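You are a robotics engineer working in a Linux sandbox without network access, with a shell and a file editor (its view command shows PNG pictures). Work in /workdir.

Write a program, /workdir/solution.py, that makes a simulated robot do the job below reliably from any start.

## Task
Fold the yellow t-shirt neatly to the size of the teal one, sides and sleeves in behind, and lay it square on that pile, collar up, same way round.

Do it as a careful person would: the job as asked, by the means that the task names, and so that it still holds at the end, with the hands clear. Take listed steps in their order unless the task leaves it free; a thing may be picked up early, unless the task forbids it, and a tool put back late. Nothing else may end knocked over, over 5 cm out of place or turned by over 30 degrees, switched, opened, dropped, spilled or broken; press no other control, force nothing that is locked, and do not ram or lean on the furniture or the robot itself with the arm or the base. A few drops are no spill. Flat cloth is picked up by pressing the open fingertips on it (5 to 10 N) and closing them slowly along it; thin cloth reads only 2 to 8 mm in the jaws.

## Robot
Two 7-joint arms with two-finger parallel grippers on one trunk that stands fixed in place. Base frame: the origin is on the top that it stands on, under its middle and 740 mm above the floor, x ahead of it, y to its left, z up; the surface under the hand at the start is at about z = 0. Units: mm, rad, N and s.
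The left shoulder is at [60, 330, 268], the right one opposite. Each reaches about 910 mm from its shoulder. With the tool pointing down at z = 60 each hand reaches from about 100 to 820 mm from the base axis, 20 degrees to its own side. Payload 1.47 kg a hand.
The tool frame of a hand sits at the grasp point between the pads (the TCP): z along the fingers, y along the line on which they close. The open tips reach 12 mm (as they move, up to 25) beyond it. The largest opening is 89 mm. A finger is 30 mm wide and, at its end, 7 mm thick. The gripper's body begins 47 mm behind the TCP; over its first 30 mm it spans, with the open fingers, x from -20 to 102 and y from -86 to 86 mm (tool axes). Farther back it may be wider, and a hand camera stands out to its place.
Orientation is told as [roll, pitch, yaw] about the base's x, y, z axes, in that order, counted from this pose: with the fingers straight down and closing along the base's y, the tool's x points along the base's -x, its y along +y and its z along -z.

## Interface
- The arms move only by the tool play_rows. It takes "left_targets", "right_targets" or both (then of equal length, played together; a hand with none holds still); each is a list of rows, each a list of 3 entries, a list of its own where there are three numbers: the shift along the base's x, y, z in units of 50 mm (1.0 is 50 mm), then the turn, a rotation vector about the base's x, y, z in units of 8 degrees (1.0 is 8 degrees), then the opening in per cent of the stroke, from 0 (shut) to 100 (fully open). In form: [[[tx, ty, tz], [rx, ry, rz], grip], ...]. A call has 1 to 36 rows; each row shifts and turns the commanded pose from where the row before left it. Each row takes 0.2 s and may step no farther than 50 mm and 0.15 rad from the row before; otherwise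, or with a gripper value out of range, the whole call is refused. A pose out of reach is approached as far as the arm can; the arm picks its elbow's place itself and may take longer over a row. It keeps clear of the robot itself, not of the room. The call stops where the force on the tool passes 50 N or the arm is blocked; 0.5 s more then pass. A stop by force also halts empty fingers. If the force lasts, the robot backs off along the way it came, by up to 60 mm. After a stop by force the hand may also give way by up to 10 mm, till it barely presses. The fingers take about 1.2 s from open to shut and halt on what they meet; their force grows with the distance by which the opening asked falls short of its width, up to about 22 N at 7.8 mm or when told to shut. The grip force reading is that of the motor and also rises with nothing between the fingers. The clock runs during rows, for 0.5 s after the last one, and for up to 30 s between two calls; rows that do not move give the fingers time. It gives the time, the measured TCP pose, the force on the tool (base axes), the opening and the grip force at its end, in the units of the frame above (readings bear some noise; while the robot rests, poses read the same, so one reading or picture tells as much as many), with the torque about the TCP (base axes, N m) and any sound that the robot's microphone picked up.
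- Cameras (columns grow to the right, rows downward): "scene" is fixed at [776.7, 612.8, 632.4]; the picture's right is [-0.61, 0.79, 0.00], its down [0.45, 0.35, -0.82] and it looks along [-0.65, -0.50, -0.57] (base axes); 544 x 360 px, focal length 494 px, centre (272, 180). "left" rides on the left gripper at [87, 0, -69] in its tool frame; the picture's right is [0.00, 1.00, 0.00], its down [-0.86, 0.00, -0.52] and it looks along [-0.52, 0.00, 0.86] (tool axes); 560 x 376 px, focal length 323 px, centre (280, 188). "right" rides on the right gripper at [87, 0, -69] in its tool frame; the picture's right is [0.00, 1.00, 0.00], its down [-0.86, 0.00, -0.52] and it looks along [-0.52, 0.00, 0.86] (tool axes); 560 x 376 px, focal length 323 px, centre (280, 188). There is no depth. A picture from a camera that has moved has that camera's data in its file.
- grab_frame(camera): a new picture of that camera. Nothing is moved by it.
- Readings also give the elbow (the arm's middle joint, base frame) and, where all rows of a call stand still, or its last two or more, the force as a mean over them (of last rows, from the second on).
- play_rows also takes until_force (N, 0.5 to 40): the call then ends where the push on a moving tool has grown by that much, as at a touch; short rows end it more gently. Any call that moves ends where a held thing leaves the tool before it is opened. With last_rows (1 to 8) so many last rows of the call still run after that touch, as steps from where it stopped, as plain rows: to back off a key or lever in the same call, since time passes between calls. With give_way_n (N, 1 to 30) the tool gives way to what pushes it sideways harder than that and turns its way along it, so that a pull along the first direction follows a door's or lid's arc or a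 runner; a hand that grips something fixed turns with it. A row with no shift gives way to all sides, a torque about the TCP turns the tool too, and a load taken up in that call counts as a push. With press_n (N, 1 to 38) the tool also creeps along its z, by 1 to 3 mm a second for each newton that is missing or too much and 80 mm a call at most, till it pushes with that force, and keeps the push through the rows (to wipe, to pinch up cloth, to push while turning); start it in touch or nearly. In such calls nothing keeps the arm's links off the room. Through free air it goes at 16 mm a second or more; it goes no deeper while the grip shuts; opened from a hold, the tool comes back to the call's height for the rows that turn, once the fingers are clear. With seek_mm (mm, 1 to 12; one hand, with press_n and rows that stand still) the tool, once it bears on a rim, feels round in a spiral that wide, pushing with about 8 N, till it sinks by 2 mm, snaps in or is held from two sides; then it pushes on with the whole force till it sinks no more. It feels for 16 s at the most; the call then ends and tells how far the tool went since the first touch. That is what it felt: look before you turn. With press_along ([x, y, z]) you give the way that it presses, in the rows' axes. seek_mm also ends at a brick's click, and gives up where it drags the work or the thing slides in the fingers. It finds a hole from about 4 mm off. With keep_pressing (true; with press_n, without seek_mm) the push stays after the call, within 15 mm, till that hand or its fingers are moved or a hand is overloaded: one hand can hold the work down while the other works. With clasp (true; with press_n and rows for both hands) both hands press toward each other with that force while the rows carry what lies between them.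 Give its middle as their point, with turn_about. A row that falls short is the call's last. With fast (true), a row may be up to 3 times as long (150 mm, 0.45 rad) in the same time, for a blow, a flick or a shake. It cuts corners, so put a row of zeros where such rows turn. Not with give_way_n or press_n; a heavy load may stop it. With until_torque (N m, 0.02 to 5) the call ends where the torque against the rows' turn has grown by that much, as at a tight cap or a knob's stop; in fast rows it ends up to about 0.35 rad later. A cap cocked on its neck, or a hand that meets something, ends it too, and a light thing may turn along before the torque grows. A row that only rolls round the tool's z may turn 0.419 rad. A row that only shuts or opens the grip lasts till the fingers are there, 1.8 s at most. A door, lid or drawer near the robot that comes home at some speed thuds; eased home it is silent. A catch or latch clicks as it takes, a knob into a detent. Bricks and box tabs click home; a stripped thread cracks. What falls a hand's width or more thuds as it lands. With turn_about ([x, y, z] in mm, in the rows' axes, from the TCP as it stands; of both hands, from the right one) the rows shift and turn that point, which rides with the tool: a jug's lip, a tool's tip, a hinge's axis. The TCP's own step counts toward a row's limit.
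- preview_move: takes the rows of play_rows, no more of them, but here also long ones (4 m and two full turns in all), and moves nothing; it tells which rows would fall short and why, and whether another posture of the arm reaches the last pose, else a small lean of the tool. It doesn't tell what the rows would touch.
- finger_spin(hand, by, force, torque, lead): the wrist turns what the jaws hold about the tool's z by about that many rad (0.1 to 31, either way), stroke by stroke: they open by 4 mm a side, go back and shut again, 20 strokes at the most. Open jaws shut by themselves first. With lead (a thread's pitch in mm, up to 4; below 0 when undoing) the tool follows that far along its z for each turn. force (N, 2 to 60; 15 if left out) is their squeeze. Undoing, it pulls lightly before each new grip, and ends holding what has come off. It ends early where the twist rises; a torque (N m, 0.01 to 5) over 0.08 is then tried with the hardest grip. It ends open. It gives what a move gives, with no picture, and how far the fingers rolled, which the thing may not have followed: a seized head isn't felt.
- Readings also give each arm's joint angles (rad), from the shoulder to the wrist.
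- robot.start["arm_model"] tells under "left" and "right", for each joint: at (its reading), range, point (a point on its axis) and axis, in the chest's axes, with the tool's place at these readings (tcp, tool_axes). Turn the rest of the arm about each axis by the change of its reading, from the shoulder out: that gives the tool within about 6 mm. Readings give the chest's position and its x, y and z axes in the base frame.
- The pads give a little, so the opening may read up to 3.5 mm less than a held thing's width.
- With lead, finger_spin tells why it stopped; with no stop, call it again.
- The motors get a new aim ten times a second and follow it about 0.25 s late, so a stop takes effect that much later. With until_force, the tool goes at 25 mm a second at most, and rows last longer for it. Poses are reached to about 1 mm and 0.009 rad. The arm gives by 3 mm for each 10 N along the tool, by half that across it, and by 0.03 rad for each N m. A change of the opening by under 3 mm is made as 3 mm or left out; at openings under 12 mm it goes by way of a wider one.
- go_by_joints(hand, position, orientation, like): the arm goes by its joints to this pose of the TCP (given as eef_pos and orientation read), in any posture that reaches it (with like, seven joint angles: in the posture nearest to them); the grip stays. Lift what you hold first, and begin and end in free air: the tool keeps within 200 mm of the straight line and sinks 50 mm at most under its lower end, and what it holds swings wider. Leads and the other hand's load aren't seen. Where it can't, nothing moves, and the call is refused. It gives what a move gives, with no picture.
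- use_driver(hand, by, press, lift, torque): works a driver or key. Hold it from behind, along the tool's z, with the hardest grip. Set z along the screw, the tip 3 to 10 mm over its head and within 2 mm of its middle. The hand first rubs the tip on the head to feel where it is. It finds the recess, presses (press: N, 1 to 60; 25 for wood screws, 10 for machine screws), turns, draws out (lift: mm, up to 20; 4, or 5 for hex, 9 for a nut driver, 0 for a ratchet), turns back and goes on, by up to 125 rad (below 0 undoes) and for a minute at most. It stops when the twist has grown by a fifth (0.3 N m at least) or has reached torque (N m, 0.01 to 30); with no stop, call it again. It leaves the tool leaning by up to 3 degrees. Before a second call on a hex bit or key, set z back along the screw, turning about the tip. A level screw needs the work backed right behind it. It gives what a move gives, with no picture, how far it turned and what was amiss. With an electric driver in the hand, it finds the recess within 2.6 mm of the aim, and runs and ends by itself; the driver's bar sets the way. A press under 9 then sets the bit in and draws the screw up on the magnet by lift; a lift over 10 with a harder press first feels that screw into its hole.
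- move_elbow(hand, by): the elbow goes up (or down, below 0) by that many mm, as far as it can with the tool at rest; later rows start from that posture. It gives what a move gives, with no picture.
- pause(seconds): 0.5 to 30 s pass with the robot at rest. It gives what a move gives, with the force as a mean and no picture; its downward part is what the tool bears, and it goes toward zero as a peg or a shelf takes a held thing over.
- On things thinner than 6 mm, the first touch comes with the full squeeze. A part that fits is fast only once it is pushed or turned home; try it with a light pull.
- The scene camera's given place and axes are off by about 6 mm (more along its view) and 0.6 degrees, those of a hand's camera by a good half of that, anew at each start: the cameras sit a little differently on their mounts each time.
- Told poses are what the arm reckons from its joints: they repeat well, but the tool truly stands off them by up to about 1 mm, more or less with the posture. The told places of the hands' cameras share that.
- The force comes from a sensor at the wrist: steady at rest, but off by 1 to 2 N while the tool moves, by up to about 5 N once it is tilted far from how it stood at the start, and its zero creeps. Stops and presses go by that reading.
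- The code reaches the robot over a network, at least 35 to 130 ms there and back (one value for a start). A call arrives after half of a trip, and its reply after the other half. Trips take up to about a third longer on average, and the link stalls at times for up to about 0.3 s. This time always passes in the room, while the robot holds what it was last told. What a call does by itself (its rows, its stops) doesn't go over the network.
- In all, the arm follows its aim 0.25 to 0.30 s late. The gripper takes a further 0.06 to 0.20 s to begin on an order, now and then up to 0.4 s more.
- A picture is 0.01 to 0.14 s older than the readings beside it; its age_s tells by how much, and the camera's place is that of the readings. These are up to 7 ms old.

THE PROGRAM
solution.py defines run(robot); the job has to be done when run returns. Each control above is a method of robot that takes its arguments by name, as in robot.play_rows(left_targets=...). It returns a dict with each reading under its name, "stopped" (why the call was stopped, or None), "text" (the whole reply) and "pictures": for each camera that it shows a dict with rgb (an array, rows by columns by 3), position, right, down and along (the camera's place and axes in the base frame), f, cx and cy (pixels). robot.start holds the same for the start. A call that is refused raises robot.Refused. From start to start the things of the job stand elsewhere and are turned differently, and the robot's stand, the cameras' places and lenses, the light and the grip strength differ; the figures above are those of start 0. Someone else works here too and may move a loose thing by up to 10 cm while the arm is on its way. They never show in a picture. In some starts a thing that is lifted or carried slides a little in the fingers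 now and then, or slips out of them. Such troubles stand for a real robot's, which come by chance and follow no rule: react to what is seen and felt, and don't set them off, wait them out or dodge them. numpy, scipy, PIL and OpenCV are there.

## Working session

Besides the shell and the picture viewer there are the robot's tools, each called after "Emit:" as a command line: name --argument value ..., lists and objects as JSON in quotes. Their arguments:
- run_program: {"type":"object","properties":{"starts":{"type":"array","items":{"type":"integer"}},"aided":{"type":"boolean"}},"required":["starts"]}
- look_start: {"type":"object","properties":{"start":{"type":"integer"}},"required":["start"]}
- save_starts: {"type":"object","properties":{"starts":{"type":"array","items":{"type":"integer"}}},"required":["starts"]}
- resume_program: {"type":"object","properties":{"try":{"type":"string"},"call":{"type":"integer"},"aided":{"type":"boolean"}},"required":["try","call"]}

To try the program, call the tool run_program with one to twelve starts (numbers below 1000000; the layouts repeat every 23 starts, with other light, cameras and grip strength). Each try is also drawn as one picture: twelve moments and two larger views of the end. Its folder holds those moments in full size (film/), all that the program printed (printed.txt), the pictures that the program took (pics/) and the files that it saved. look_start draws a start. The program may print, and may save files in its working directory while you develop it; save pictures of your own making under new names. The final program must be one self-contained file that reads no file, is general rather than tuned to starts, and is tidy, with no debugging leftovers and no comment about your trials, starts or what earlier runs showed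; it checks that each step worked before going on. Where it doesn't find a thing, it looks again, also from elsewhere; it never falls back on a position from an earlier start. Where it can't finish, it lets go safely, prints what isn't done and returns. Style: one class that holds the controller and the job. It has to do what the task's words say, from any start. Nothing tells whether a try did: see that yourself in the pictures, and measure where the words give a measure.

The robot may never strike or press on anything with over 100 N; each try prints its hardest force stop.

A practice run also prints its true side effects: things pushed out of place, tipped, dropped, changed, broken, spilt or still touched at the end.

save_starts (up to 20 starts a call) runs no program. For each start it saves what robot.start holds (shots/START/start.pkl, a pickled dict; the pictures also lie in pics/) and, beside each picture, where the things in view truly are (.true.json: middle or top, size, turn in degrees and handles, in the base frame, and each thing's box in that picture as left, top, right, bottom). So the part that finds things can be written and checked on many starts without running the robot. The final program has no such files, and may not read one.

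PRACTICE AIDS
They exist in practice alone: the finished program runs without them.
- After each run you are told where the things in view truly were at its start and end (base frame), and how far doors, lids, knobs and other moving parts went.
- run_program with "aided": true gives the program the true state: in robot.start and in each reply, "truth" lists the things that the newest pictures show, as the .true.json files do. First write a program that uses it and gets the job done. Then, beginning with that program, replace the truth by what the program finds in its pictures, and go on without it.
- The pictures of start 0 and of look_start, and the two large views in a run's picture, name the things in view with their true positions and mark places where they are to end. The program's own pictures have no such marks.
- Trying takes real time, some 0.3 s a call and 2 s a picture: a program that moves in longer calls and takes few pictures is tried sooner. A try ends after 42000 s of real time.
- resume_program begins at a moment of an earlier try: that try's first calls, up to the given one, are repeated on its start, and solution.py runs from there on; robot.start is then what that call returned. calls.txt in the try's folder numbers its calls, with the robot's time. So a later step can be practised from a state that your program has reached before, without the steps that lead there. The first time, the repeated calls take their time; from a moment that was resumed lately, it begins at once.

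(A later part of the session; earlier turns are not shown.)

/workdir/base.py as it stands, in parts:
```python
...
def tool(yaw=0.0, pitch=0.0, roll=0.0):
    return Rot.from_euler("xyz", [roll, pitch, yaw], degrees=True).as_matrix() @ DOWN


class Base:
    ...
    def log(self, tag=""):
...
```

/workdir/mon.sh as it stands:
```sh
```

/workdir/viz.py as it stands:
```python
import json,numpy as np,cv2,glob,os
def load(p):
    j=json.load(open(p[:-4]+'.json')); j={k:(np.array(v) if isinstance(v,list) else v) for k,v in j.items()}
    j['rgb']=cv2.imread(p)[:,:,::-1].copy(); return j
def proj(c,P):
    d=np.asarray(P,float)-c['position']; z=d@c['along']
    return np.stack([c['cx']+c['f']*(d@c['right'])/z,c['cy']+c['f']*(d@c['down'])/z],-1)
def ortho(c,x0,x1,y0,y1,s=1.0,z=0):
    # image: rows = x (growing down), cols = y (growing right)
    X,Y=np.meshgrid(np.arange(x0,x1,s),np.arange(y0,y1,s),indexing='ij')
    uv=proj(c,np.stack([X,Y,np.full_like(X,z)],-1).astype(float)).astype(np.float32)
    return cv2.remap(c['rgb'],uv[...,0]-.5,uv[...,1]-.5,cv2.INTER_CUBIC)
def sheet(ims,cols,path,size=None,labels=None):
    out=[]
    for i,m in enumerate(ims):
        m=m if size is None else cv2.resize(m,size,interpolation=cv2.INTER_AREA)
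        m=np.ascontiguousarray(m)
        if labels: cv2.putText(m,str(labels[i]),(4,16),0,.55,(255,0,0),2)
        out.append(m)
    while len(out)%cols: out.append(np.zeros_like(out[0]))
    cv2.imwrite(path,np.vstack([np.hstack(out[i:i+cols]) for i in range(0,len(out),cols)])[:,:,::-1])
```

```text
     left [196.6, 563.9, 55.3] [0.002, -0.002, -0.003] F [-0.4, 0.2, 0.1] w 88.8 0.5
     right [399.6, -480.1, 479.4] [-0.005, 0.438, 0.0] F [0.0, 0.1, 0.2] w 88.8 0.0
     T {'centre': [196.0, 563.0, 23.0], 'corners': [[83.0, 636.0, 7.0], [181.0, 450.0, 8.0], [312.0, 546.0, 5.0], [243.0, 651.0, 28.0]], 'top_z': 65.0, 'own_corners': [[178.0, 566.0, 1.0], [221.0, 515.0, 1.0], [248.0, 483.0, 5.0], [119.0, 624.0, 1.0]], 'lies_open': 0.24, 'neck': [216.0, 450.0, 1.0]}
wall 1798586313.6737278

start 7: the program ran to its end; ended at 16 s after 13 calls; force stops 0; side effects: dried tee is still touched; picture: runs/005_start7/film.png
truly, at the start (base frame, mm): yellow t-shirt middle [217.0, -10.0, 26.0], its own corners (two of the hem, then the upper outer ends) [[213.0, 8.0, 1.0], [184.0, -52.0, 1.0], [166.0, -91.0, 5.0], [241.0, 85.0, 1.0]], the middle of its top edge [122.0, -75.0, 1.0], 24% lying open; folded teal t-shirt middle [394.0, 234.0, 31.0], turned 17.0 degrees; folded white t-shirt middle [400.0, 230.0, 10.0], turned 15.0 degrees
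truly, at the end (base frame, mm): yellow t-shirt middle [218.0, -10.0, 24.0], its own corners (two of the hem, then the upper outer ends) [[213.0, 8.0, 1.0], [184.0, -52.0, 1.0], [167.0, -91.0, 6.0], [241.0, 85.0, 1.0]], the middle of its top edge [122.0, -75.0, 2.0], 24% lying open; folded teal t-shirt middle [394.0, 234.0, 31.0], turned 17.0 degrees; folded white t-shirt middle [400.0, 230.0, 10.0], turned 15.0 degrees
450.0, 130.8, 498.5] [-0.004, 0.262, 0.0] F [0.4, -0.2, -0.1] w 88.7 0.1
     right [451.3, -129.8, 500.0] [-0.003, 0.262, -0.003] F [0.3, 0.0, 0.0] w 88.7 0.2
     T {'centre': [217.0, -10.0, 26.0], 'corners': [[237.0, 123.0, 7.0], [107.0, -44.0, 8.0], [250.0, -123.0, 5.0], [317.0, -18.0, 31.0]], 'top_z': 73.0, 'own_corners': [[213.0, 8.0, 1.0], [184.0, -52.0, 1.0], [166.0, -91.0, 5.0], [241.0, 85.0, 1.0]], 'lies_open': 0.24, 'neck': [122.0, -75.0, 1.0]}
[  28.6 |    8.2] up stop=None
     left [401.0, 479.2, 481.3] [0.004, 0.438, -0.003] F [0.6, -0.2, 0.4] w 88.7 0.1
     right [399.8, -480.0, 480.0] [-0.001, 0.435, 0.002] F [0.1, -0.1, -0.1] w 88.7 0.0
     T {'centre': [217.0, -10.0, 26.0], 'corners': [[237.0, 123.0, 7.0], [107.0, -44.0, 8.0], [250.0, -123.0, 5.0], [317.0, -18.0, 31.0]], 'top_z': 73.0, 'own_corners': [[213.0, 8.0, 1.0], [184.0, -52.0, 1.0], [166.0, -91.0, 5.0], [241.0, 85.0, 1.0]], 'lies_open': 0.24, 'neck': [122.0, -75.0, 1.0]}
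[  44.6 |   12.8] close stop=None
     left [401.1, 478.9, 481.4] [0.002, 0.438, -0.003] F [1.0, -0.3, 0.4] w 88.7 0.1
     right [278.1, -10.0, 200.9] [0.004, 0.541, -0.002] F [0.1, 0.1, -0.1] w 88.7 0.0
     T {'centre': [217.0, -10.0, 26.0], 'corners': [[237.0, 123.0, 7.0], [107.0, -44.0, 8.0], [250.0, -123.0, 5.0], [317.0, -18.0, 31.0]], 'top_z': 73.0, 'own_corners': [[213.0, 8.0, 1.0], [184.0, -52.0, 1.0], [166.0, -91.0, 5.0], [241.0, 85.0, 1.0]], 'lies_open': 0.24, 'neck': [122.0, -75.0, 1.0]}
[  49.0 |   14.5] over stop=None
     left [401.1, 479.0, 481.4] [0.002, 0.438, -0.003] F [0.9, -0.3, 0.3] w 88.7 0.0
     right [216.6, -11.1, 99.5] [-0.003, 0.002, 0.002] F [0.0, 0.1, -0.3] w 88.7 0.1
     T {'centre': [217.0, -10.0, 26.0], 'corners': [[237.0, 123.0, 7.0], [107.0, -44.0, 8.0], [250.0, -123.0, 5.0], [317.0, -18.0, 31.0]], 'top_z': 73.0, 'own_corners': [[213.0, 8.0, 1.0], [184.0, -52.0, 1.0], [166.0, -91.0, 5.0], [241.0, 85.0, 1.0]], 'lies_open': 0.24, 'neck': [122.0, -75.0, 1.0]}
[  94.7 |   15.5] touch stop=None
     left [401.2, 478.8, 481.4] [0.004, 0.438, -0.003] F [1.0, -0.3, 0.2] w 88.7 0.1
     right [217.5, -9.5, 55.8] [-0.003, 0.002, 0.002] F [-0.1, -0.1, 0.0] w 88.7 0.0
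     T {'centre': [218.0, -10.0, 24.0], 'corners': [[230.0, 125.0, 5.0], [107.0, -43.0, 8.0], [250.0, -123.0, 5.0], [317.0, -18.0, 31.0]], 'top_z': 67.0, 'own_corners': [[213.0, 8.0, 1.0], [184.0, -52.0, 1.0], [167.0, -91.0, 6.0], [241.0, 85.0, 1.0]], 'lies_open': 0.24, 'neck': [122.0, -75.0, 2.0]}
wall 1798586367.0426598

start 10: the program ran to its end; ended at 13 s after 13 calls; force stops 0; side effects: dried tee is still touched; picture: runs/005_start10/film.png
truly, at the start (base frame, mm): yellow t-shirt middle [514.0, 243.0, 26.0], its own corners (two of the hem, then the upper outer ends) [[507.0, 261.0, 1.0], [488.0, 196.0, 1.0], [477.0, 156.0, 5.0], [522.0, 342.0, 1.0]], the middle of its top edge [430.0, 164.0, 1.0], 24% lying open; folded teal t-shirt middle [758.0, 391.0, 31.0], turned 48.0 degrees; folded white t-shirt middle [763.0, 396.0, 10.0], turned 45.0 degrees
truly, at the end (base frame, mm): yellow t-shirt middle [513.0, 244.0, 24.0], its own corners (two of the hem, then the upper outer ends) [[507.0, 261.0, 1.0], [488.0, 197.0, 1.0], [477.0, 156.0, 5.0], [522.0, 342.0, 1.0]], the middle of its top edge [430.0, 165.0, 2.0], 24% lying open; folded teal t-shirt middle [758.0, 391.0, 31.0], turned 48.0 degrees; folded white t-shirt middle [763.0, 396.0, 10.0], turned 45.0 degrees
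eft [431.9, 149.7, 503.1] [0.002, 0.288, 0.0] F [0.4, 0.6, -0.3] w 88.8 0.1
     right [450.2, -129.6, 499.7] [-0.005, 0.27, -0.003] F [-0.1, -0.4, 0.4] w 88.8 0.0
     T {'centre': [514.0, 243.0, 26.0], 'corners': [[512.0, 378.0, 7.0], [411.0, 193.0, 8.0], [564.0, 138.0, 5.0], [614.0, 251.0, 31.0]], 'top_z': 73.0, 'own_corners': [[507.0, 261.0, 1.0], [488.0, 196.0, 1.0], [477.0, 156.0, 5.0], [522.0, 342.0, 1.0]], 'lies_open': 0.24, 'neck': [430.0, 164.0, 1.0]}
[  27.6 |    7.3] up stop=None
     left [399.4, 479.5, 479.7] [-0.005, 0.435, -0.003] F [0.5, 0.5, 0.2] w 88.8 0.1
     right [399.5, -480.9, 479.2] [0.002, 0.438, 0.002] F [0.7, 0.0, 0.5] w 88.8 0.0
     T {'centre': [514.0, 243.0, 26.0], 'corners': [[512.0, 378.0, 7.0], [411.0, 193.0, 8.0], [564.0, 138.0, 5.0], [614.0, 251.0, 31.0]], 'top_z': 73.0, 'own_corners': [[507.0, 261.0, 1.0], [488.0, 196.0, 1.0], [477.0, 156.0, 5.0], [522.0, 342.0, 1.0]], 'lies_open': 0.24, 'neck': [430.0, 164.0, 1.0]}
[  40.9 |   10.2] close stop=None
     left [575.0, 243.5, 199.3] [0.007, 0.548, 0.0] F [0.4, 1.0, 0.1] w 88.8 0.1
     right [399.4, -480.7, 479.1] [0.002, 0.44, 0.002] F [0.1, 0.0, 0.5] w 88.8 0.0
     T {'centre': [514.0, 243.0, 26.0], 'corners': [[512.0, 378.0, 7.0], [411.0, 193.0, 8.0], [564.0, 138.0, 5.0], [614.0, 251.0, 31.0]], 'top_z': 73.0, 'own_corners': [[507.0, 261.0, 1.0], [488.0, 196.0, 1.0], [477.0, 156.0, 5.0], [522.0, 342.0, 1.0]], 'lies_open': 0.24, 'neck': [430.0, 164.0, 1.0]}
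[  45.7 |   11.7] over stop=None
     left [514.2, 243.4, 101.4] [-0.007, -0.01, 0.002] F [0.2, 0.8, 0.3] w 88.8 0.0
     right [399.6, -480.5, 478.8] [0.002, 0.441, 0.001] F [0.2, 0.1, 0.3] w 88.8 0.0
     T {'centre': [514.0, 243.0, 26.0], 'corners': [[512.0, 378.0, 7.0], [411.0, 193.0, 8.0], [564.0, 138.0, 5.0], [614.0, 251.0, 31.0]], 'top_z': 73.0, 'own_corners': [[507.0, 261.0, 1.0], [488.0, 196.0, 1.0], [477.0, 156.0, 5.0], [522.0, 342.0, 1.0]], 'lies_open': 0.24, 'neck': [430.0, 164.0, 1.0]}
[  93.5 |   12.7] touch stop=None
     left [513.8, 243.1, 54.5] [-0.007, -0.007, 0.0] F [0.2, 0.4, 0.2] w 88.8 0.2
     right [399.6, -480.5, 478.9] [0.002, 0.44, 0.002] F [0.5, 0.1, 0.4] w 88.8 0.0
     T {'centre': [514.0, 244.0, 24.0], 'corners': [[504.0, 379.0, 4.0], [410.0, 193.0, 7.0], [564.0, 138.0, 5.0], [614.0, 244.0, 24.0]], 'top_z': 66.0, 'own_corners': [[507.0, 261.0, 1.0], [488.0, 197.0, 1.0], [477.0, 156.0, 5.0], [522.0, 342.0, 1.0]], 'lies_open': 0.24, 'neck': [430.0, 165.0, 2.0]}
wall 1798586373.6916332

start 11: the program ran to its end; ended at 12 s after 13 calls; force stops 0; side effects: dried tee is still touched; picture: runs/005_start11/film.png
truly, at the start (base frame, mm): yellow t-shirt middle [298.0, 454.0, 26.0], its own corners (two of the hem, then the upper outer ends) [[284.0, 467.0, 1.0], [293.0, 400.0, 1.0], [299.0, 359.0, 5.0], [266.0, 547.0, 1.0]], the middle of its top edge [253.0, 348.0, 1.0], 24% lying open; folded teal t-shirt middle [393.0, 777.0, 31.0], turned 86.0 degrees; folded white t-shirt middle [395.0, 790.0, 10.0], turned 83.0 degrees
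truly, at the end (base frame, mm): yellow t-shirt middle [297.0, 454.0, 24.0], its own corners (two of the hem, then the upper outer ends) [[284.0, 467.0, 1.0], [292.0, 400.0, 1.0], [298.0, 359.0, 5.0], [266.0, 547.0, 1.0]], the middle of its top edge [253.0, 348.0, 1.0], 24% lying open; folded teal t-shirt middle [393.0, 777.0, 31.0], turned 86.0 degrees; folded white t-shirt middle [395.0, 790.0, 10.0], turned 83.0 degrees
 149.9, 502.7] [-0.005, 0.299, -0.004] F [-0.1, 0.4, 0.0] w 88.8 0.0
     right [450.2, -130.9, 499.9] [-0.007, 0.262, 0.004] F [0.1, 0.2, 0.1] w 88.8 0.0
     T {'centre': [298.0, 454.0, 26.0], 'corners': [[223.0, 366.0, 8.0], [386.0, 377.0, 5.0], [386.0, 501.0, 31.0], [243.0, 576.0, 7.0]], 'top_z': 73.0, 'own_corners': [[284.0, 467.0, 1.0], [293.0, 400.0, 1.0], [299.0, 359.0, 5.0], [266.0, 547.0, 1.0]], 'lies_open': 0.24, 'neck': [253.0, 348.0, 1.0]}
[  25.2 |    6.9] up stop=None
     left [400.3, 481.1, 480.7] [0.0, 0.431, 0.005] F [-0.2, 0.2, 0.1] w 88.8 0.0
     right [399.2, -480.4, 480.8] [0.005, 0.428, -0.003] F [0.5, 0.5, 0.0] w 88.8 0.1
     T {'centre': [298.0, 454.0, 26.0], 'corners': [[223.0, 366.0, 8.0], [386.0, 377.0, 5.0], [386.0, 501.0, 31.0], [243.0, 576.0, 7.0]], 'top_z': 73.0, 'own_corners': [[284.0, 467.0, 1.0], [293.0, 400.0, 1.0], [299.0, 359.0, 5.0], [266.0, 547.0, 1.0]], 'lies_open': 0.24, 'neck': [253.0, 348.0, 1.0]}
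[  34.9 |    9.0] close stop=None
     left [358.6, 453.2, 199.8] [0.005, 0.541, 0.0] F [-0.4, 0.0, 0.1] w 88.8 0.1
     right [399.6, -479.7, 480.1] [0.002, 0.429, -0.004] F [0.3, -0.1, 0.0] w 88.8 0.1
     T {'centre': [298.0, 454.0, 26.0], 'corners': [[223.0, 366.0, 8.0], [386.0, 377.0, 5.0], [386.0, 501.0, 31.0], [243.0, 576.0, 7.0]], 'top_z': 73.0, 'own_corners': [[284.0, 467.0, 1.0], [293.0, 400.0, 1.0], [299.0, 359.0, 5.0], [266.0, 547.0, 1.0]], 'lies_open': 0.24, 'neck': [253.0, 348.0, 1.0]}
[  38.9 |   10.5] over stop=None
     left [296.9, 454.2, 99.9] [-0.003, 0.004, -0.002] F [0.0, 0.1, 0.1] w 88.8 0.1
     right [399.6, -479.8, 480.0] [0.004, 0.429, -0.002] F [0.3, 0.0, 0.1] w 88.8 0.0
     T {'centre': [298.0, 454.0, 26.0], 'corners': [[223.0, 366.0, 8.0], [386.0, 377.0, 5.0], [386.0, 501.0, 31.0], [243.0, 576.0, 7.0]], 'top_z': 73.0, 'own_corners': [[284.0, 467.0, 1.0], [293.0, 400.0, 1.0], [299.0, 359.0, 5.0], [266.0, 547.0, 1.0]], 'lies_open': 0.24, 'neck': [253.0, 348.0, 1.0]}
[  75.7 |   11.9] touch stop=None
     left [298.5, 453.5, 55.0] [-0.003, 0.004, -0.004] F [0.5, -0.1, 0.1] w 88.8 0.2
     right [399.6, -479.7, 480.1] [0.002, 0.429, -0.002] F [0.2, -0.1, 0.0] w 88.8 0.1
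     T {'centre': [298.0, 454.0, 24.0], 'corners': [[224.0, 366.0, 8.0], [386.0, 377.0, 5.0], [386.0, 501.0, 31.0], [237.0, 575.0, 6.0]], 'top_z': 64.0, 'own_corners': [[284.0, 467.0, 1.0], [292.0, 400.0, 1.0], [298.0, 359.0, 5.0], [266.0, 547.0, 1.0]], 'lies_open': 0.24, 'neck': [253.0, 348.0, 1.0]}
wall 1798586347.3142438

start 12: the program ran to its end; ended at 13 s after 13 calls; force stops 0; side effects: dried tee is still touched; picture: runs/005_start12/film.png
truly, at the start (base frame, mm): yellow t-shirt middle [210.0, 34.0, 26.0], its own corners (two of the hem, then the upper outer ends) [[210.0, 53.0, 1.0], [169.0, 0.0, 1.0], [143.0, -34.0, 5.0], [254.0, 122.0, 1.0]], the middle of its top edge [104.0, -9.0, 1.0], 24% lying open; folded teal t-shirt middle [384.0, 165.0, 31.0], turned 49.0 degrees; folded white t-shirt middle [387.0, 170.0, 10.0], turned 47.0 degrees
truly, at the end (base frame, mm): yellow t-shirt middle [211.0, 34.0, 24.0], its own corners (two of the hem, then the upper outer ends) [[210.0, 53.0, 1.0], [169.0, 0.0, 1.0], [143.0, -33.0, 6.0], [254.0, 122.0, 1.0]], the middle of its top edge [104.0, -8.0, 2.0], 24% lying open; folded teal t-shirt middle [384.0, 165.0, 31.0], turned 49.0 degrees; folded white t-shirt middle [387.0, 170.0, 10.0], turned 47.0 degrees

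[  14.4 |    3.9] up stop=None
     left [451.0, 129.9, 499.0] [0.005, 0.269, 0.0] F [0.1, -0.1, -0.2] w 88.8 0.0
     right [450.3, -129.6, 498.9] [-0.002, 0.269, 0.005] F [0.0, -0.5, -0.1] w 88.8 0.0
     T {'centre': [210.0, 34.0, 26.0], 'corners': [[96.0, 25.0, 8.0], [218.0, -83.0, 5.0], [306.0, 4.0, 31.0], [257.0, 158.0, 7.0]], 'top_z': 73.0, 'own_corners': [[210.0, 53.0, 1.0], [169.0, 0.0, 1.0], [143.0, -34.0, 5.0], [254.0, 122.0, 1.0]], 'lies_open': 0.24, 'neck': [104.0, -9.0, 1.0]}
[  26.1 |    7.0] up stop=None
     left [399.1, 481.5, 480.5] [-0.007, 0.434, 0.0] F [0.2, -0.2, 0.0] w 88.8 0.0
     right [399.5, -480.6, 480.1] [0.009, 0.433, 0.002] F [0.2, 0.2, -0.4] w 88.8 0.0
     T {'centre': [210.0, 34.0, 26.0], 'corners': [[96.0, 25.0, 8.0], [218.0, -83.0, 5.0], [306.0, 4.0, 31.0], [257.0, 158.0, 7.0]], 'top_z': 73.0, 'own_corners': [[210.0, 53.0, 1.0], [169.0, 0.0, 1.0], [143.0, -34.0, 5.0], [254.0, 122.0, 1.0]], 'lies_open': 0.24, 'neck': [104.0, -9.0, 1.0]}
[  40.6 |   10.5] close stop=None
     left [269.7, 33.2, 200.4] [0.008, 0.543, -0.005] F [0.1, -0.4, -0.1] w 88.8 0.0
     right [399.2, -480.3, 480.1] [0.007, 0.433, 0.002] F [0.2, -0.1, -0.2] w 88.8 0.1
     T {'centre': [210.0, 34.0, 26.0], 'corners': [[96.0, 25.0, 8.0], [218.0, -83.0, 5.0], [306.0, 4.0, 31.0], [257.0, 158.0, 7.0]], 'top_z': 73.0, 'own_corners': [[210.0, 53.0, 1.0], [169.0, 0.0, 1.0], [143.0, -34.0, 5.0], [254.0, 122.0, 1.0]], 'lies_open': 0.24, 'neck': [104.0, -9.0, 1.0]}
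[  45.0 |   12.0] over stop=None
     left [210.9, 34.5, 99.5] [-0.004, 0.0, 0.005] F [-0.1, 0.2, 0.0] w 88.8 0.0
     right [399.3, -480.3, 480.0] [0.009, 0.434, 0.002] F [0.1, -0.2, -0.2] w 88.8 0.1
     T {'centre': [210.0, 34.0, 26.0], 'corners': [[96.0, 25.0, 8.0], [218.0, -83.0, 5.0], [306.0, 4.0, 31.0], [257.0, 158.0, 7.0]], 'top_z': 73.0, 'own_corners': [[210.0, 53.0, 1.0], [169.0, 0.0, 1.0], [143.0, -34.0, 5.0], [254.0, 122.0, 1.0]], 'lies_open': 0.24, 'neck': [104.0, -9.0, 1.0]}
[  83.7 |   12.8] touch stop=None
     left [210.3, 33.2, 55.1] [-0.002, 0.004, 0.005] F [0.3, 0.0, 0.5] w 88.8 0.1
     right [399.4, -480.2, 480.1] [0.007, 0.433, 0.002] F [0.1, 0.0, -0.3] w 88.8 0.0
     T {'centre': [211.0, 35.0, 24.0], 'corners': [[96.0, 26.0, 7.0], [218.0, -83.0, 5.0], [306.0, 6.0, 32.0], [256.0, 159.0, 7.0]], 'top_z': 67.0, 'own_corners': [[210.0, 53.0, 1.0], [169.0, 0.0, 1.0], [143.0, -33.0, 6.0], [254.0, 122.0, 1.0]], 'lies_open': 0.24, 'neck': [104.0, -8.0, 2.0]}
wall 1798586352.037936

start 22: the program ran to its end; ended at 16 s after 13 calls; force stops 0; side effects: dried tee is still touched; picture: runs/005_start22/film.png
truly, at the start (base frame, mm): yellow t-shirt middle [221.0, -8.0, 26.0], its own corners (two of the hem, then the upper outer ends) [[204.0, 0.0, 1.0], [236.0, -59.0, 1.0], [256.0, -96.0, 5.0], [158.0, 68.0, 1.0]], the middle of its top edge [217.0, -123.0, 1.0], 24% lying open; folded teal t-shirt middle [277.0, 266.0, 31.0], turned 90.0 degrees; folded white t-shirt middle [279.0, 275.0, 10.0], turned 87.0 degrees
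truly, at the end (base frame, mm): yellow t-shirt middle [221.0, -7.0, 23.0], its own corners (two of the hem, then the upper outer ends) [[204.0, 0.0, 1.0], [236.0, -59.0, 1.0], [256.0, -96.0, 5.0], [158.0, 68.0, 1.0]], the middle of its top edge [217.0, -123.0, 1.0], 24% lying open; folded teal t-shirt middle [277.0, 266.0, 31.0], turned 90.0 degrees; folded white t-shirt middle [279.0, 275.0, 10.0], turned 87.0 degrees
p stop=None
     left [449.1, 130.5, 499.6] [0.002, 0.262, 0.0] F [0.3, 0.0, -0.1] w 88.8 0.1
     right [449.9, -129.6, 500.5] [-0.002, 0.264, 0.003] F [-0.5, 0.0, 0.5] w 88.8 0.0
     T {'centre': [221.0, -8.0, 26.0], 'corners': [[126.0, 87.0, 7.0], [183.0, -116.0, 8.0], [331.0, -48.0, 5.0], [287.0, 68.0, 31.0]], 'top_z': 73.0, 'own_corners': [[204.0, 0.0, 1.0], [236.0, -59.0, 1.0], [256.0, -96.0, 5.0], [158.0, 68.0, 1.0]], 'lies_open': 0.24, 'neck': [217.0, -123.0, 1.0]}
[  27.7 |    7.8] up stop=None
     left [400.8, 478.6, 479.1] [0.005, 0.434, 0.002] F [0.1, -0.1, 0.0] w 88.8 0.0
     right [401.1, -478.9, 479.0] [-0.002, 0.435, -0.002] F [0.1, 0.3, -0.2] w 88.8 0.1
     T {'centre': [221.0, -8.0, 26.0], 'corners': [[126.0, 87.0, 7.0], [183.0, -116.0, 8.0], [331.0, -48.0, 5.0], [287.0, 68.0, 31.0]], 'top_z': 73.0, 'own_corners': [[204.0, 0.0, 1.0], [236.0, -59.0, 1.0], [256.0, -96.0, 5.0], [158.0, 68.0, 1.0]], 'lies_open': 0.24, 'neck': [217.0, -123.0, 1.0]}
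[  43.8 |   12.1] close stop=None
     left [400.9, 478.6, 479.1] [0.004, 0.434, 0.002] F [0.2, -0.1, -0.2] w 88.8 0.0
     right [282.0, -9.8, 199.5] [0.0, 0.546, 0.0] F [0.1, 0.4, 0.0] w 88.8 0.2
     T {'centre': [221.0, -8.0, 26.0], 'corners': [[126.0, 87.0, 7.0], [183.0, -116.0, 8.0], [331.0, -48.0, 5.0], [287.0, 68.0, 31.0]], 'top_z': 73.0, 'own_corners': [[204.0, 0.0, 1.0], [236.0, -59.0, 1.0], [256.0, -96.0, 5.0], [158.0, 68.0, 1.0]], 'lies_open': 0.24, 'neck': [217.0, -123.0, 1.0]}
[  51.3 |   14.5] over stop=None
     left [400.9, 478.6, 479.1] [0.004, 0.434, 0.002] F [0.3, -0.1, -0.1] w 88.8 0.0
     right [220.6, -7.5, 100.2] [-0.002, 0.0, -0.002] F [-0.1, 0.3, 0.2] w 88.8 0.0
     T {'centre': [221.0, -8.0, 26.0], 'corners': [[126.0, 87.0, 7.0], [183.0, -116.0, 8.0], [331.0, -48.0, 5.0], [287.0, 68.0, 31.0]], 'top_z': 73.0, 'own_corners': [[204.0, 0.0, 1.0], [236.0, -59.0, 1.0], [256.0, -96.0, 5.0], [158.0, 68.0, 1.0]], 'lies_open': 0.24, 'neck': [217.0, -123.0, 1.0]}
[ 101.6 |   15.6] touch stop=None
     left [400.9, 478.6, 479.1] [0.004, 0.434, 0.002] F [0.3, -0.1, -0.1] w 88.8 0.1
     right [221.7, -7.5, 54.7] [-0.003, 0.0, -0.003] F [-0.1, 0.3, 0.7] w 88.8 0.2
     T {'centre': [221.0, -7.0, 23.0], 'corners': [[121.0, 85.0, 6.0], [183.0, -115.0, 8.0], [331.0, -48.0, 5.0], [286.0, 70.0, 28.0]], 'top_z': 63.0, 'own_corners': [[204.0, 0.0, 1.0], [236.0, -59.0, 1.0], [256.0, -96.0, 5.0], [158.0, 68.0, 1.0]], 'lies_open': 0.24, 'neck': [217.0, -123.0, 1.0]}
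wall 1798586368.6967454
```

```bash
cd /workdir; for d in runs/0*; do [ -f $d/printed.txt ] && echo $d $(grep -E "^wall|^\[" $d/printed.txt | tr -s ' ' | cut -c1-32 | sed 's/stop.*//'); done; tail -30 mon.log | cut -c1-40
```

```text
runs/004_start20 [ 0.0 | 0.0] start [ 5.0 | 1.8] up [ 6.3 | 1.8] look [ 7.0 | 1.8] look [ 12.6 | 4.8] over [ 82.8 | 9.5] touch [ 406.7 | 12.9] shut [ 511.2 | 14.7] lift [ 664.2 | 17.1] lift [ 670.3 | 17.1] look [ 793.9 | 17.1] pause
runs/005_start0 wall 1798586198.175961 [ 5.9 | 2.2] up [ 19.0 | 4.0] up [ 33.4 | 7.5] up [ 43.7 | 9.6] close [ 50.6 | 11.6] over [ 106.5 | 13.2] touch wall 1798586304.653736
runs/005_start1 wall 1798586198.0577598 [ 6.5 | 1.6] up [ 15.3 | 3.1] up [ 28.1 | 5.8] up [ 42.8 | 9.0] close [ 47.3 | 10.5] over [ 138.6 | 11.6] touch wall 1798586336.6619122
runs/005_start10 wall 1798586280.1501942 [ 7.4 | 2.2] up [ 16.5 | 4.3] up [ 27.6 | 7.3] up [ 40.9 | 10.2] close [ 45.7 | 11.7] over [ 93.5 | 12.7] touch wall 1798586373.6916332
runs/005_start11 wall 1798586271.6085262 [ 7.6 | 2.4] up [ 15.1 | 4.1] up [ 25.2 | 6.9] up [ 34.9 | 9.0] close [ 38.9 | 10.5] over [ 75.7 | 11.9] touch wall 1798586347.3142438
runs/005_start12 wall 1798586268.316287 [ 6.5 | 2.1] up [ 14.4 | 3.9] up [ 26.1 | 7.0] up [ 40.6 | 10.5] close [ 45.0 | 12.0] over [ 83.7 | 12.8] touch wall 1798586352.037936
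runs/005_start2 wall 1798586191.6257813 [ 5.9 | 2.2] up [ 13.4 | 4.1] up [ 29.2 | 7.7] up [ 43.6 | 11.1] close [ 49.5 | 13.5] over [ 106.8 | 14.3] touch wall 1798586298.3930526
runs/005_start22 wall 1798586267.1033108 [ 7.5 | 2.3] up [ 15.3 | 4.1] up [ 27.7 | 7.8] up [ 43.8 | 12.1] close [ 51.3 | 14.5] over [ 101.6 | 15.6] touch wall 1798586368.6967454
runs/005_start3 wall 1798586194.9977076 [ 6.3 | 2.4] up [ 15.2 | 4.2] up [ 31.6 | 7.7] up [ 45.9 | 11.7] close [ 50.2 | 13.1] over [ 120.1 | 14.1] touch wall 1798586315.0987163
runs/005_start4 wall 1798586196.3582356 [ 4.7 | 1.8] up [ 14.0 | 3.7] up [ 26.6 | 6.5] up [ 40.6 | 9.5] close [ 44.8 | 11.0] over [ 94.7 | 11.8] touch wall 1798586291.0920095
runs/005_start5 wall 1798586266.6006534 [ 6.6 | 2.1] up [ 14.2 | 3.8] up [ 26.5 | 7.3] up [ 42.3 | 10.6] close [ 46.2 | 12.0] over [ 143.5 | 13.8] touch wall 1798586410.1242611
runs/005_start6 wall 1798586197.999961 [ 6.8 | 2.4] up [ 16.8 | 4.5] up [ 33.0 | 7.8] up [ 44.0 | 10.4] close [ 50.9 | 12.0] over [ 115.7 | 13.4] touch wall 1798586313.6737278
runs/005_start7 wall 1798586272.3387585 [ 7.4 | 2.4] up [ 15.9 | 4.4] up [ 28.6 | 8.2] up [ 44.6 | 12.8] close [ 49.0 | 14.5] over [ 94.7 | 15.5] touch wall 1798586367.0426598
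23:15:08 0.04 0.03 0.00 6/131 1223 cpu 1
23:15:28 0.03 0.03 0.00 2/126 1230 cpu 1
23:15:48 0.02 0.02 0.00 2/126 1253 cpu 1
23:16:08 0.01 0.02 0.00 2/126 1257 cpu 1
23:16:28 0.01 0.02 0.00 2/126 1261 cpu 1
23:16:48 0.00 0.02 0.00 2/150 1313 cpu 1
23:17:08 0.00 0.02 0.00 2/149 1317 cpu 1
23:17:28 0.00 0.01 0.00 1/150 1322 cpu 1
23:17:48 0.00 0.01 0.00 1/163 1351 cpu 1
23:18:08 0.00 0.01 0.00 2/175 1379 cpu 2
23:18:28 0.00 0.01 0.00 3/166 1383 cpu 2
23:18:48 0.00 0.01 0.00 2/160 1387 cpu 2
23:19:08 0.00 0.00 0.00 2/154 1392 cpu 2
23:19:28 0.00 0.00 0.00 2/148 1396 cpu 2
23:19:48 0.00 0.00 0.00 2/142 1400 cpu 2
23:20:08 0.00 0.00 0.00 1/142 1404 cpu 2
23:20:28 0.00 0.00 0.00 2/139 1408 cpu 2
23:20:48 0.00 0.00 0.00 2/139 1412 cpu 2
23:21:08 0.00 0.00 0.00 1/139 1416 cpu 2
23:21:28 0.00 0.00 0.00 2/138 1429 cpu 2
23:21:48 0.00 0.00 0.00 2/138 1433 cpu 2
23:22:08 0.08 0.02 0.01 2/135 1464 cpu 2
23:22:28 0.06 0.01 0.00 2/129 1531 cpu 2
```

```bash
cd /workdir; pkill -f mon.sh
python3 -c "
from viz import *
ims=[]
for s in [0,1,4,10]:
    ps=sorted(glob.glob(f'runs/005_start{s}/pics/*.png'))
    ims.append(load(ps[-1])['rgb'])
sheet(ims,2,'view/a.png',size=(840,564))
print(ps)
"
```

```text
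['runs/005_start10/pics/000_left.png', 'runs/005_start10/pics/000_right.png', 'runs/005_start10/pics/000_scene.png', 'runs/005_start10/pics/002_left.png', 'runs/005_start10/pics/003_right.png', 'runs/005_start10/pics/005_left.png', 'runs/005_start10/pics/006_right.png', 'runs/005_start10/pics/009_left.png', 'runs/005_start10/pics/010_right.png', 'runs/005_start10/pics/012_left.png']
```

View /workdir/view/a.png

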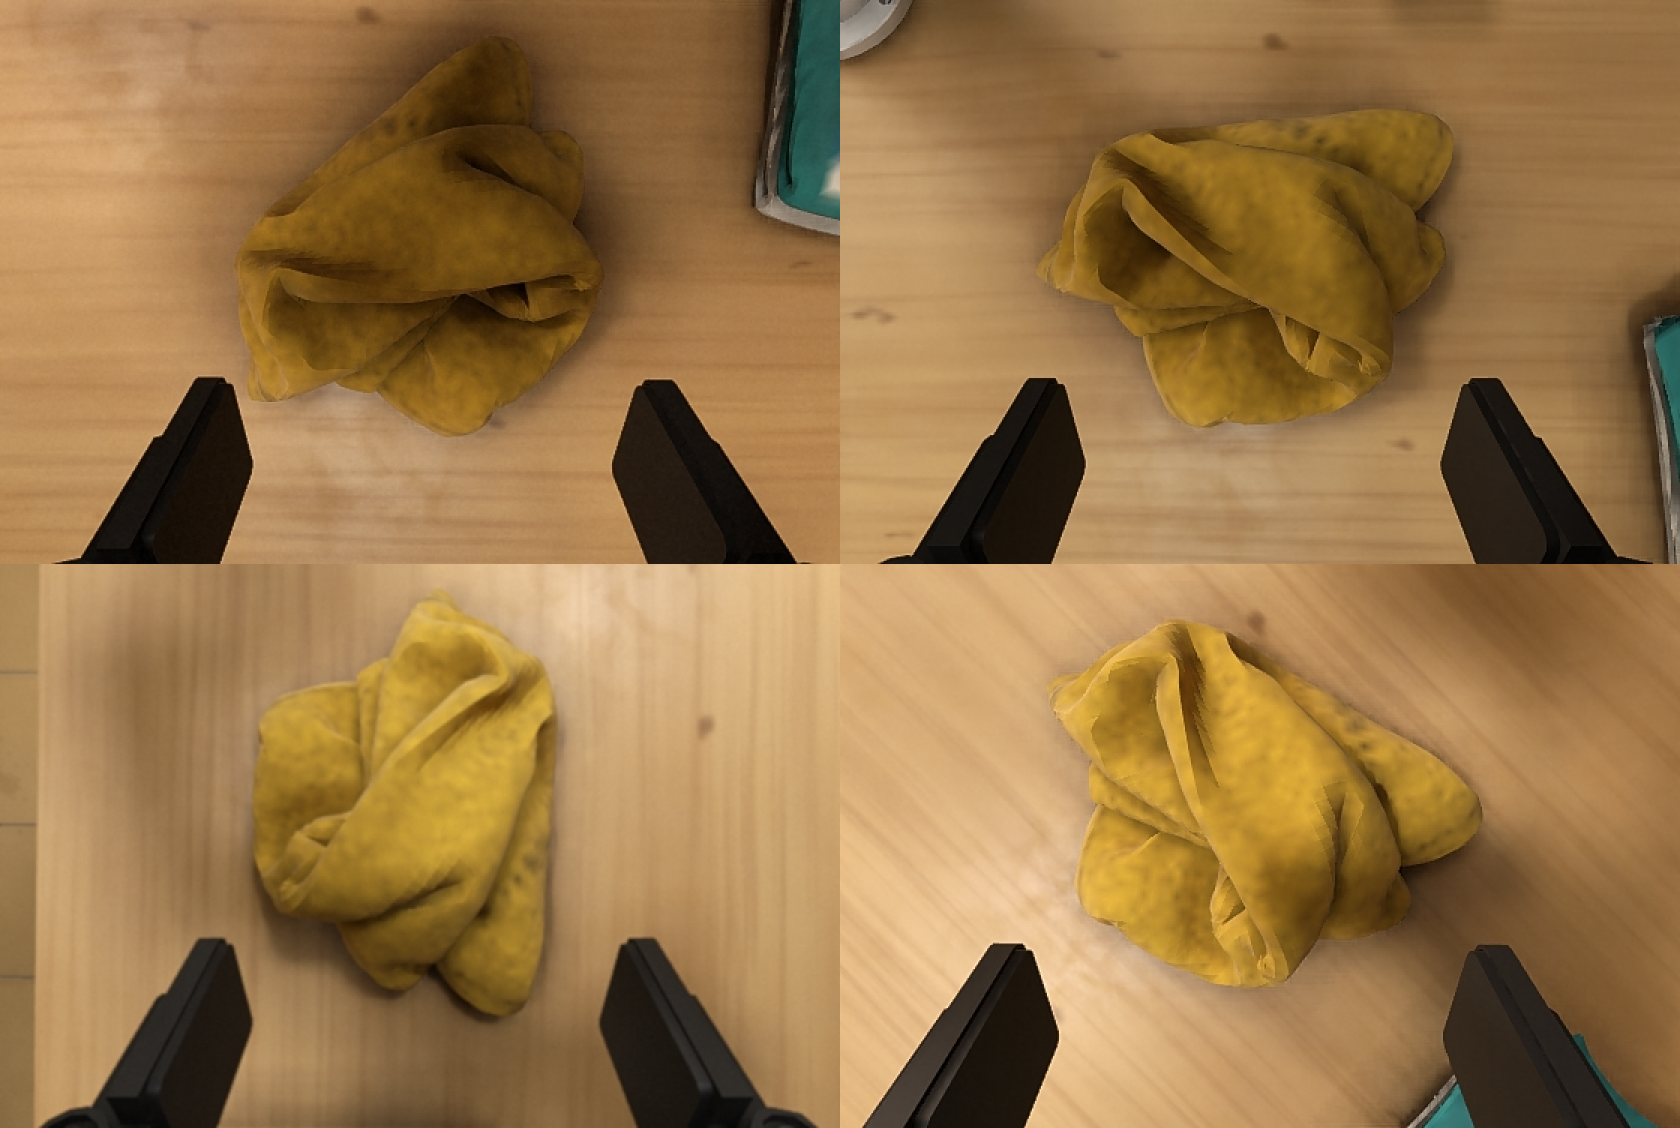

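```bash
cd /workdir; cat > mosaic.py <<'EOF'
from viz import *
import sys
def mosaic(paths,x0=-250,x1=1050,y0=-1000,y1=1000,s=4.0):
    acc=None
    for p in paths:
        c=load(p)
        m=np.full(c['rgb'].shape[:2],255,np.uint8)
        if 'scene' not in p:
            cv2.fillPoly(m,[np.array([[40,376],[115,240],[160,240],[175,320],[150,376]]),np.array([[520,376],[450,240],[405,240],[390,320],[415,376]])],0)
        o=ortho(c,x0,x1,y0,y1,s).astype(np.float32)
        d=cv2.distanceTransform(np.pad(m,1),cv2.DIST_L2,3)[1:-1,1:-1]
        w=ortho(dict(c,rgb=d),x0,x1,y0,y1,s).clip(0)**3
        acc=(o*w[...,None],w) if acc is None else (acc[0]+o*w[...,None],acc[1]+w)
    im=(acc[0]/np.maximum(acc[1],1e-6)[...,None]).astype(np.uint8)
    for x in range(-200,1001,200): cv2.line(im,(0,int((x-x0)/s)),(im.shape[1],int((x-x0)/s)),(0,0,255) if x==0 else (90,90,90),1)
    for y in range(-800,801,200): cv2.line(im,(int((y-y0)/s),0),(int((y-y0)/s),im.shape[0]),(0,0,255) if y==0 else (90,90,90),1)
    return im
if __name__=='__main__':
    S=[0,1,2,3,4,5,6,7,10,11,12,22]
    ims=[mosaic([p for p in sorted(glob.glob(f'runs/005_start{s}/pics/*.png'))[3:9]]) for s in S]
    sheet(ims,3,'view/a.png',labels=S)
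EOF
python3 mosaic.py
```

```text
(no output)
```

View /workdir/view/a.png

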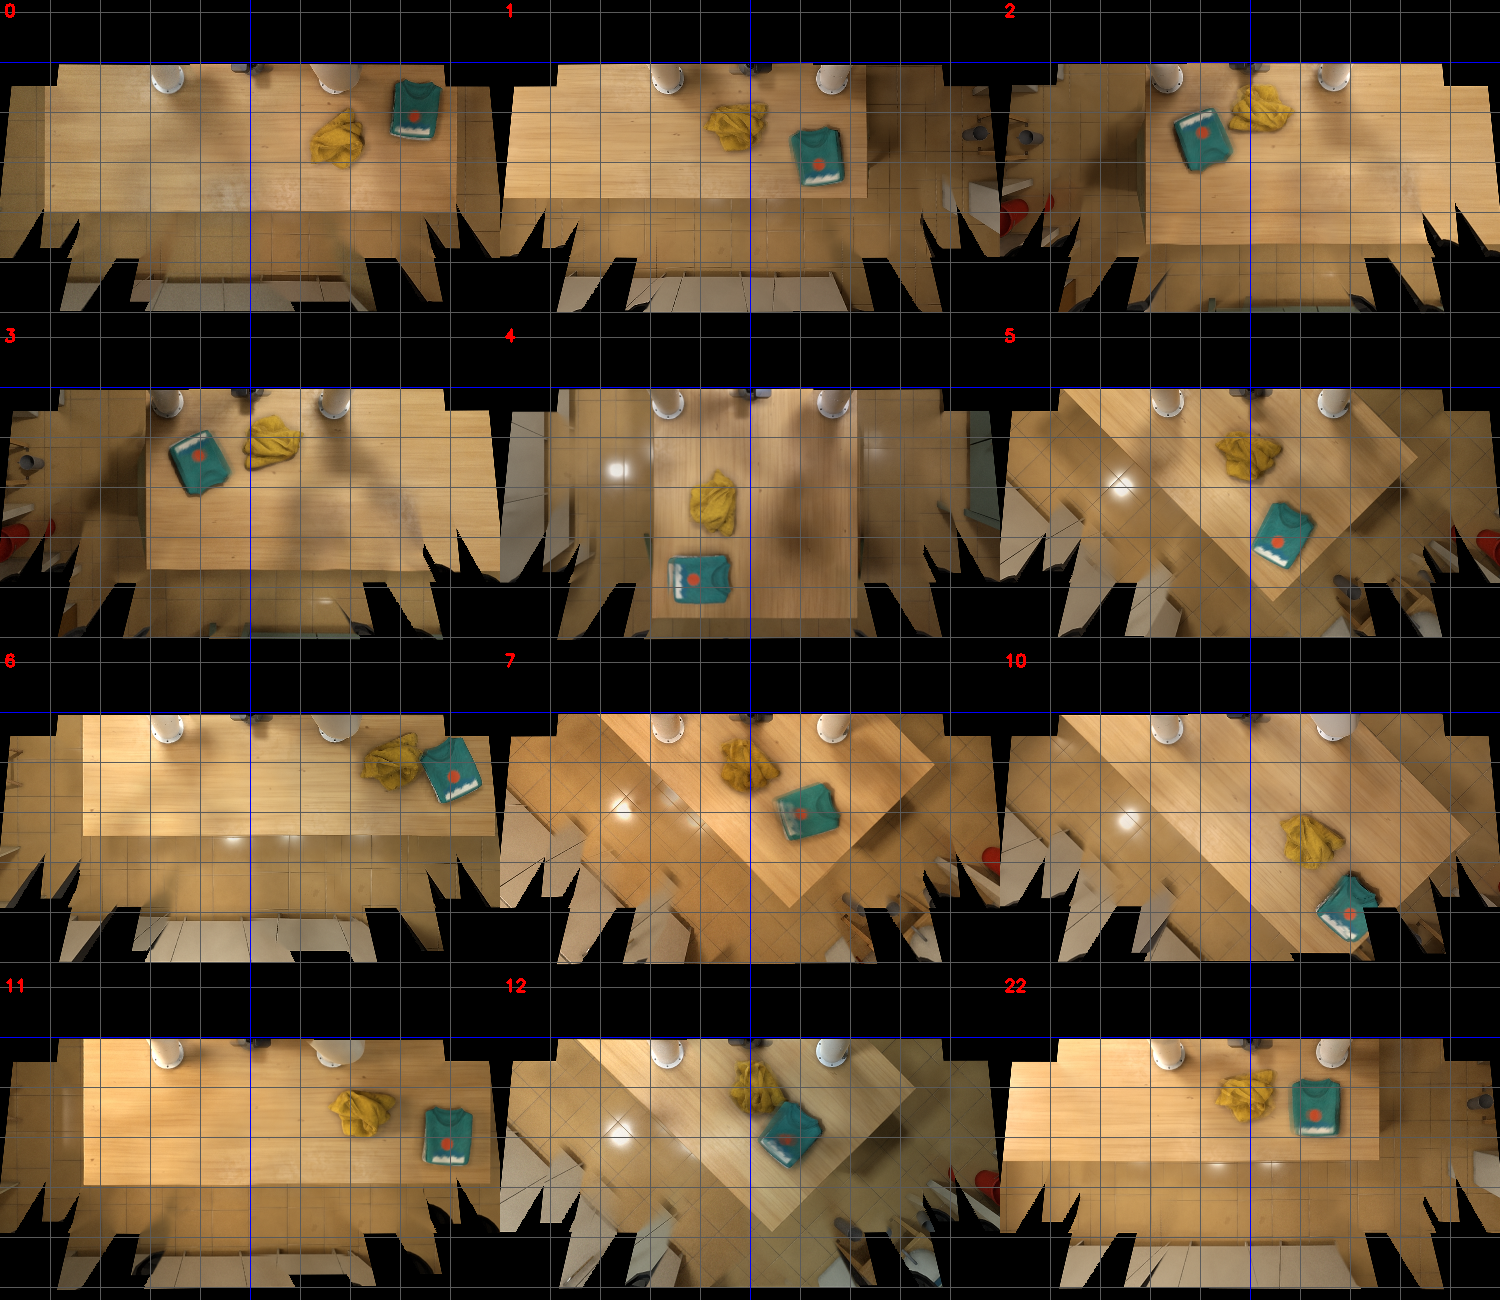

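```bash
cd /workdir
python3 -c "
from viz import *
ims=[]
for s in [0,1,2,3,4,5,6,7,10,11,12,22]:
    ps=sorted(glob.glob(f'runs/005_start{s}/pics/*.png'))
    for p in ps[3:5]:
        a=cv2.GaussianBlur(load(p)['rgb'].astype(np.float32),(0,0),1)+4
        f=np.log(a[...,1]/a[...,2])-0.7*np.log(a[...,0]/a[...,1])
        f=f-np.median(f[20:200,150:410])
        ims.append(cv2.applyColorMap(np.clip(f*200+50,0,255).astype(np.uint8),cv2.COLORMAP_JET)[:,:,::-1])
sheet(ims,6,'view/a.png',size=(260,175))
"
```

```text
(no output)
```

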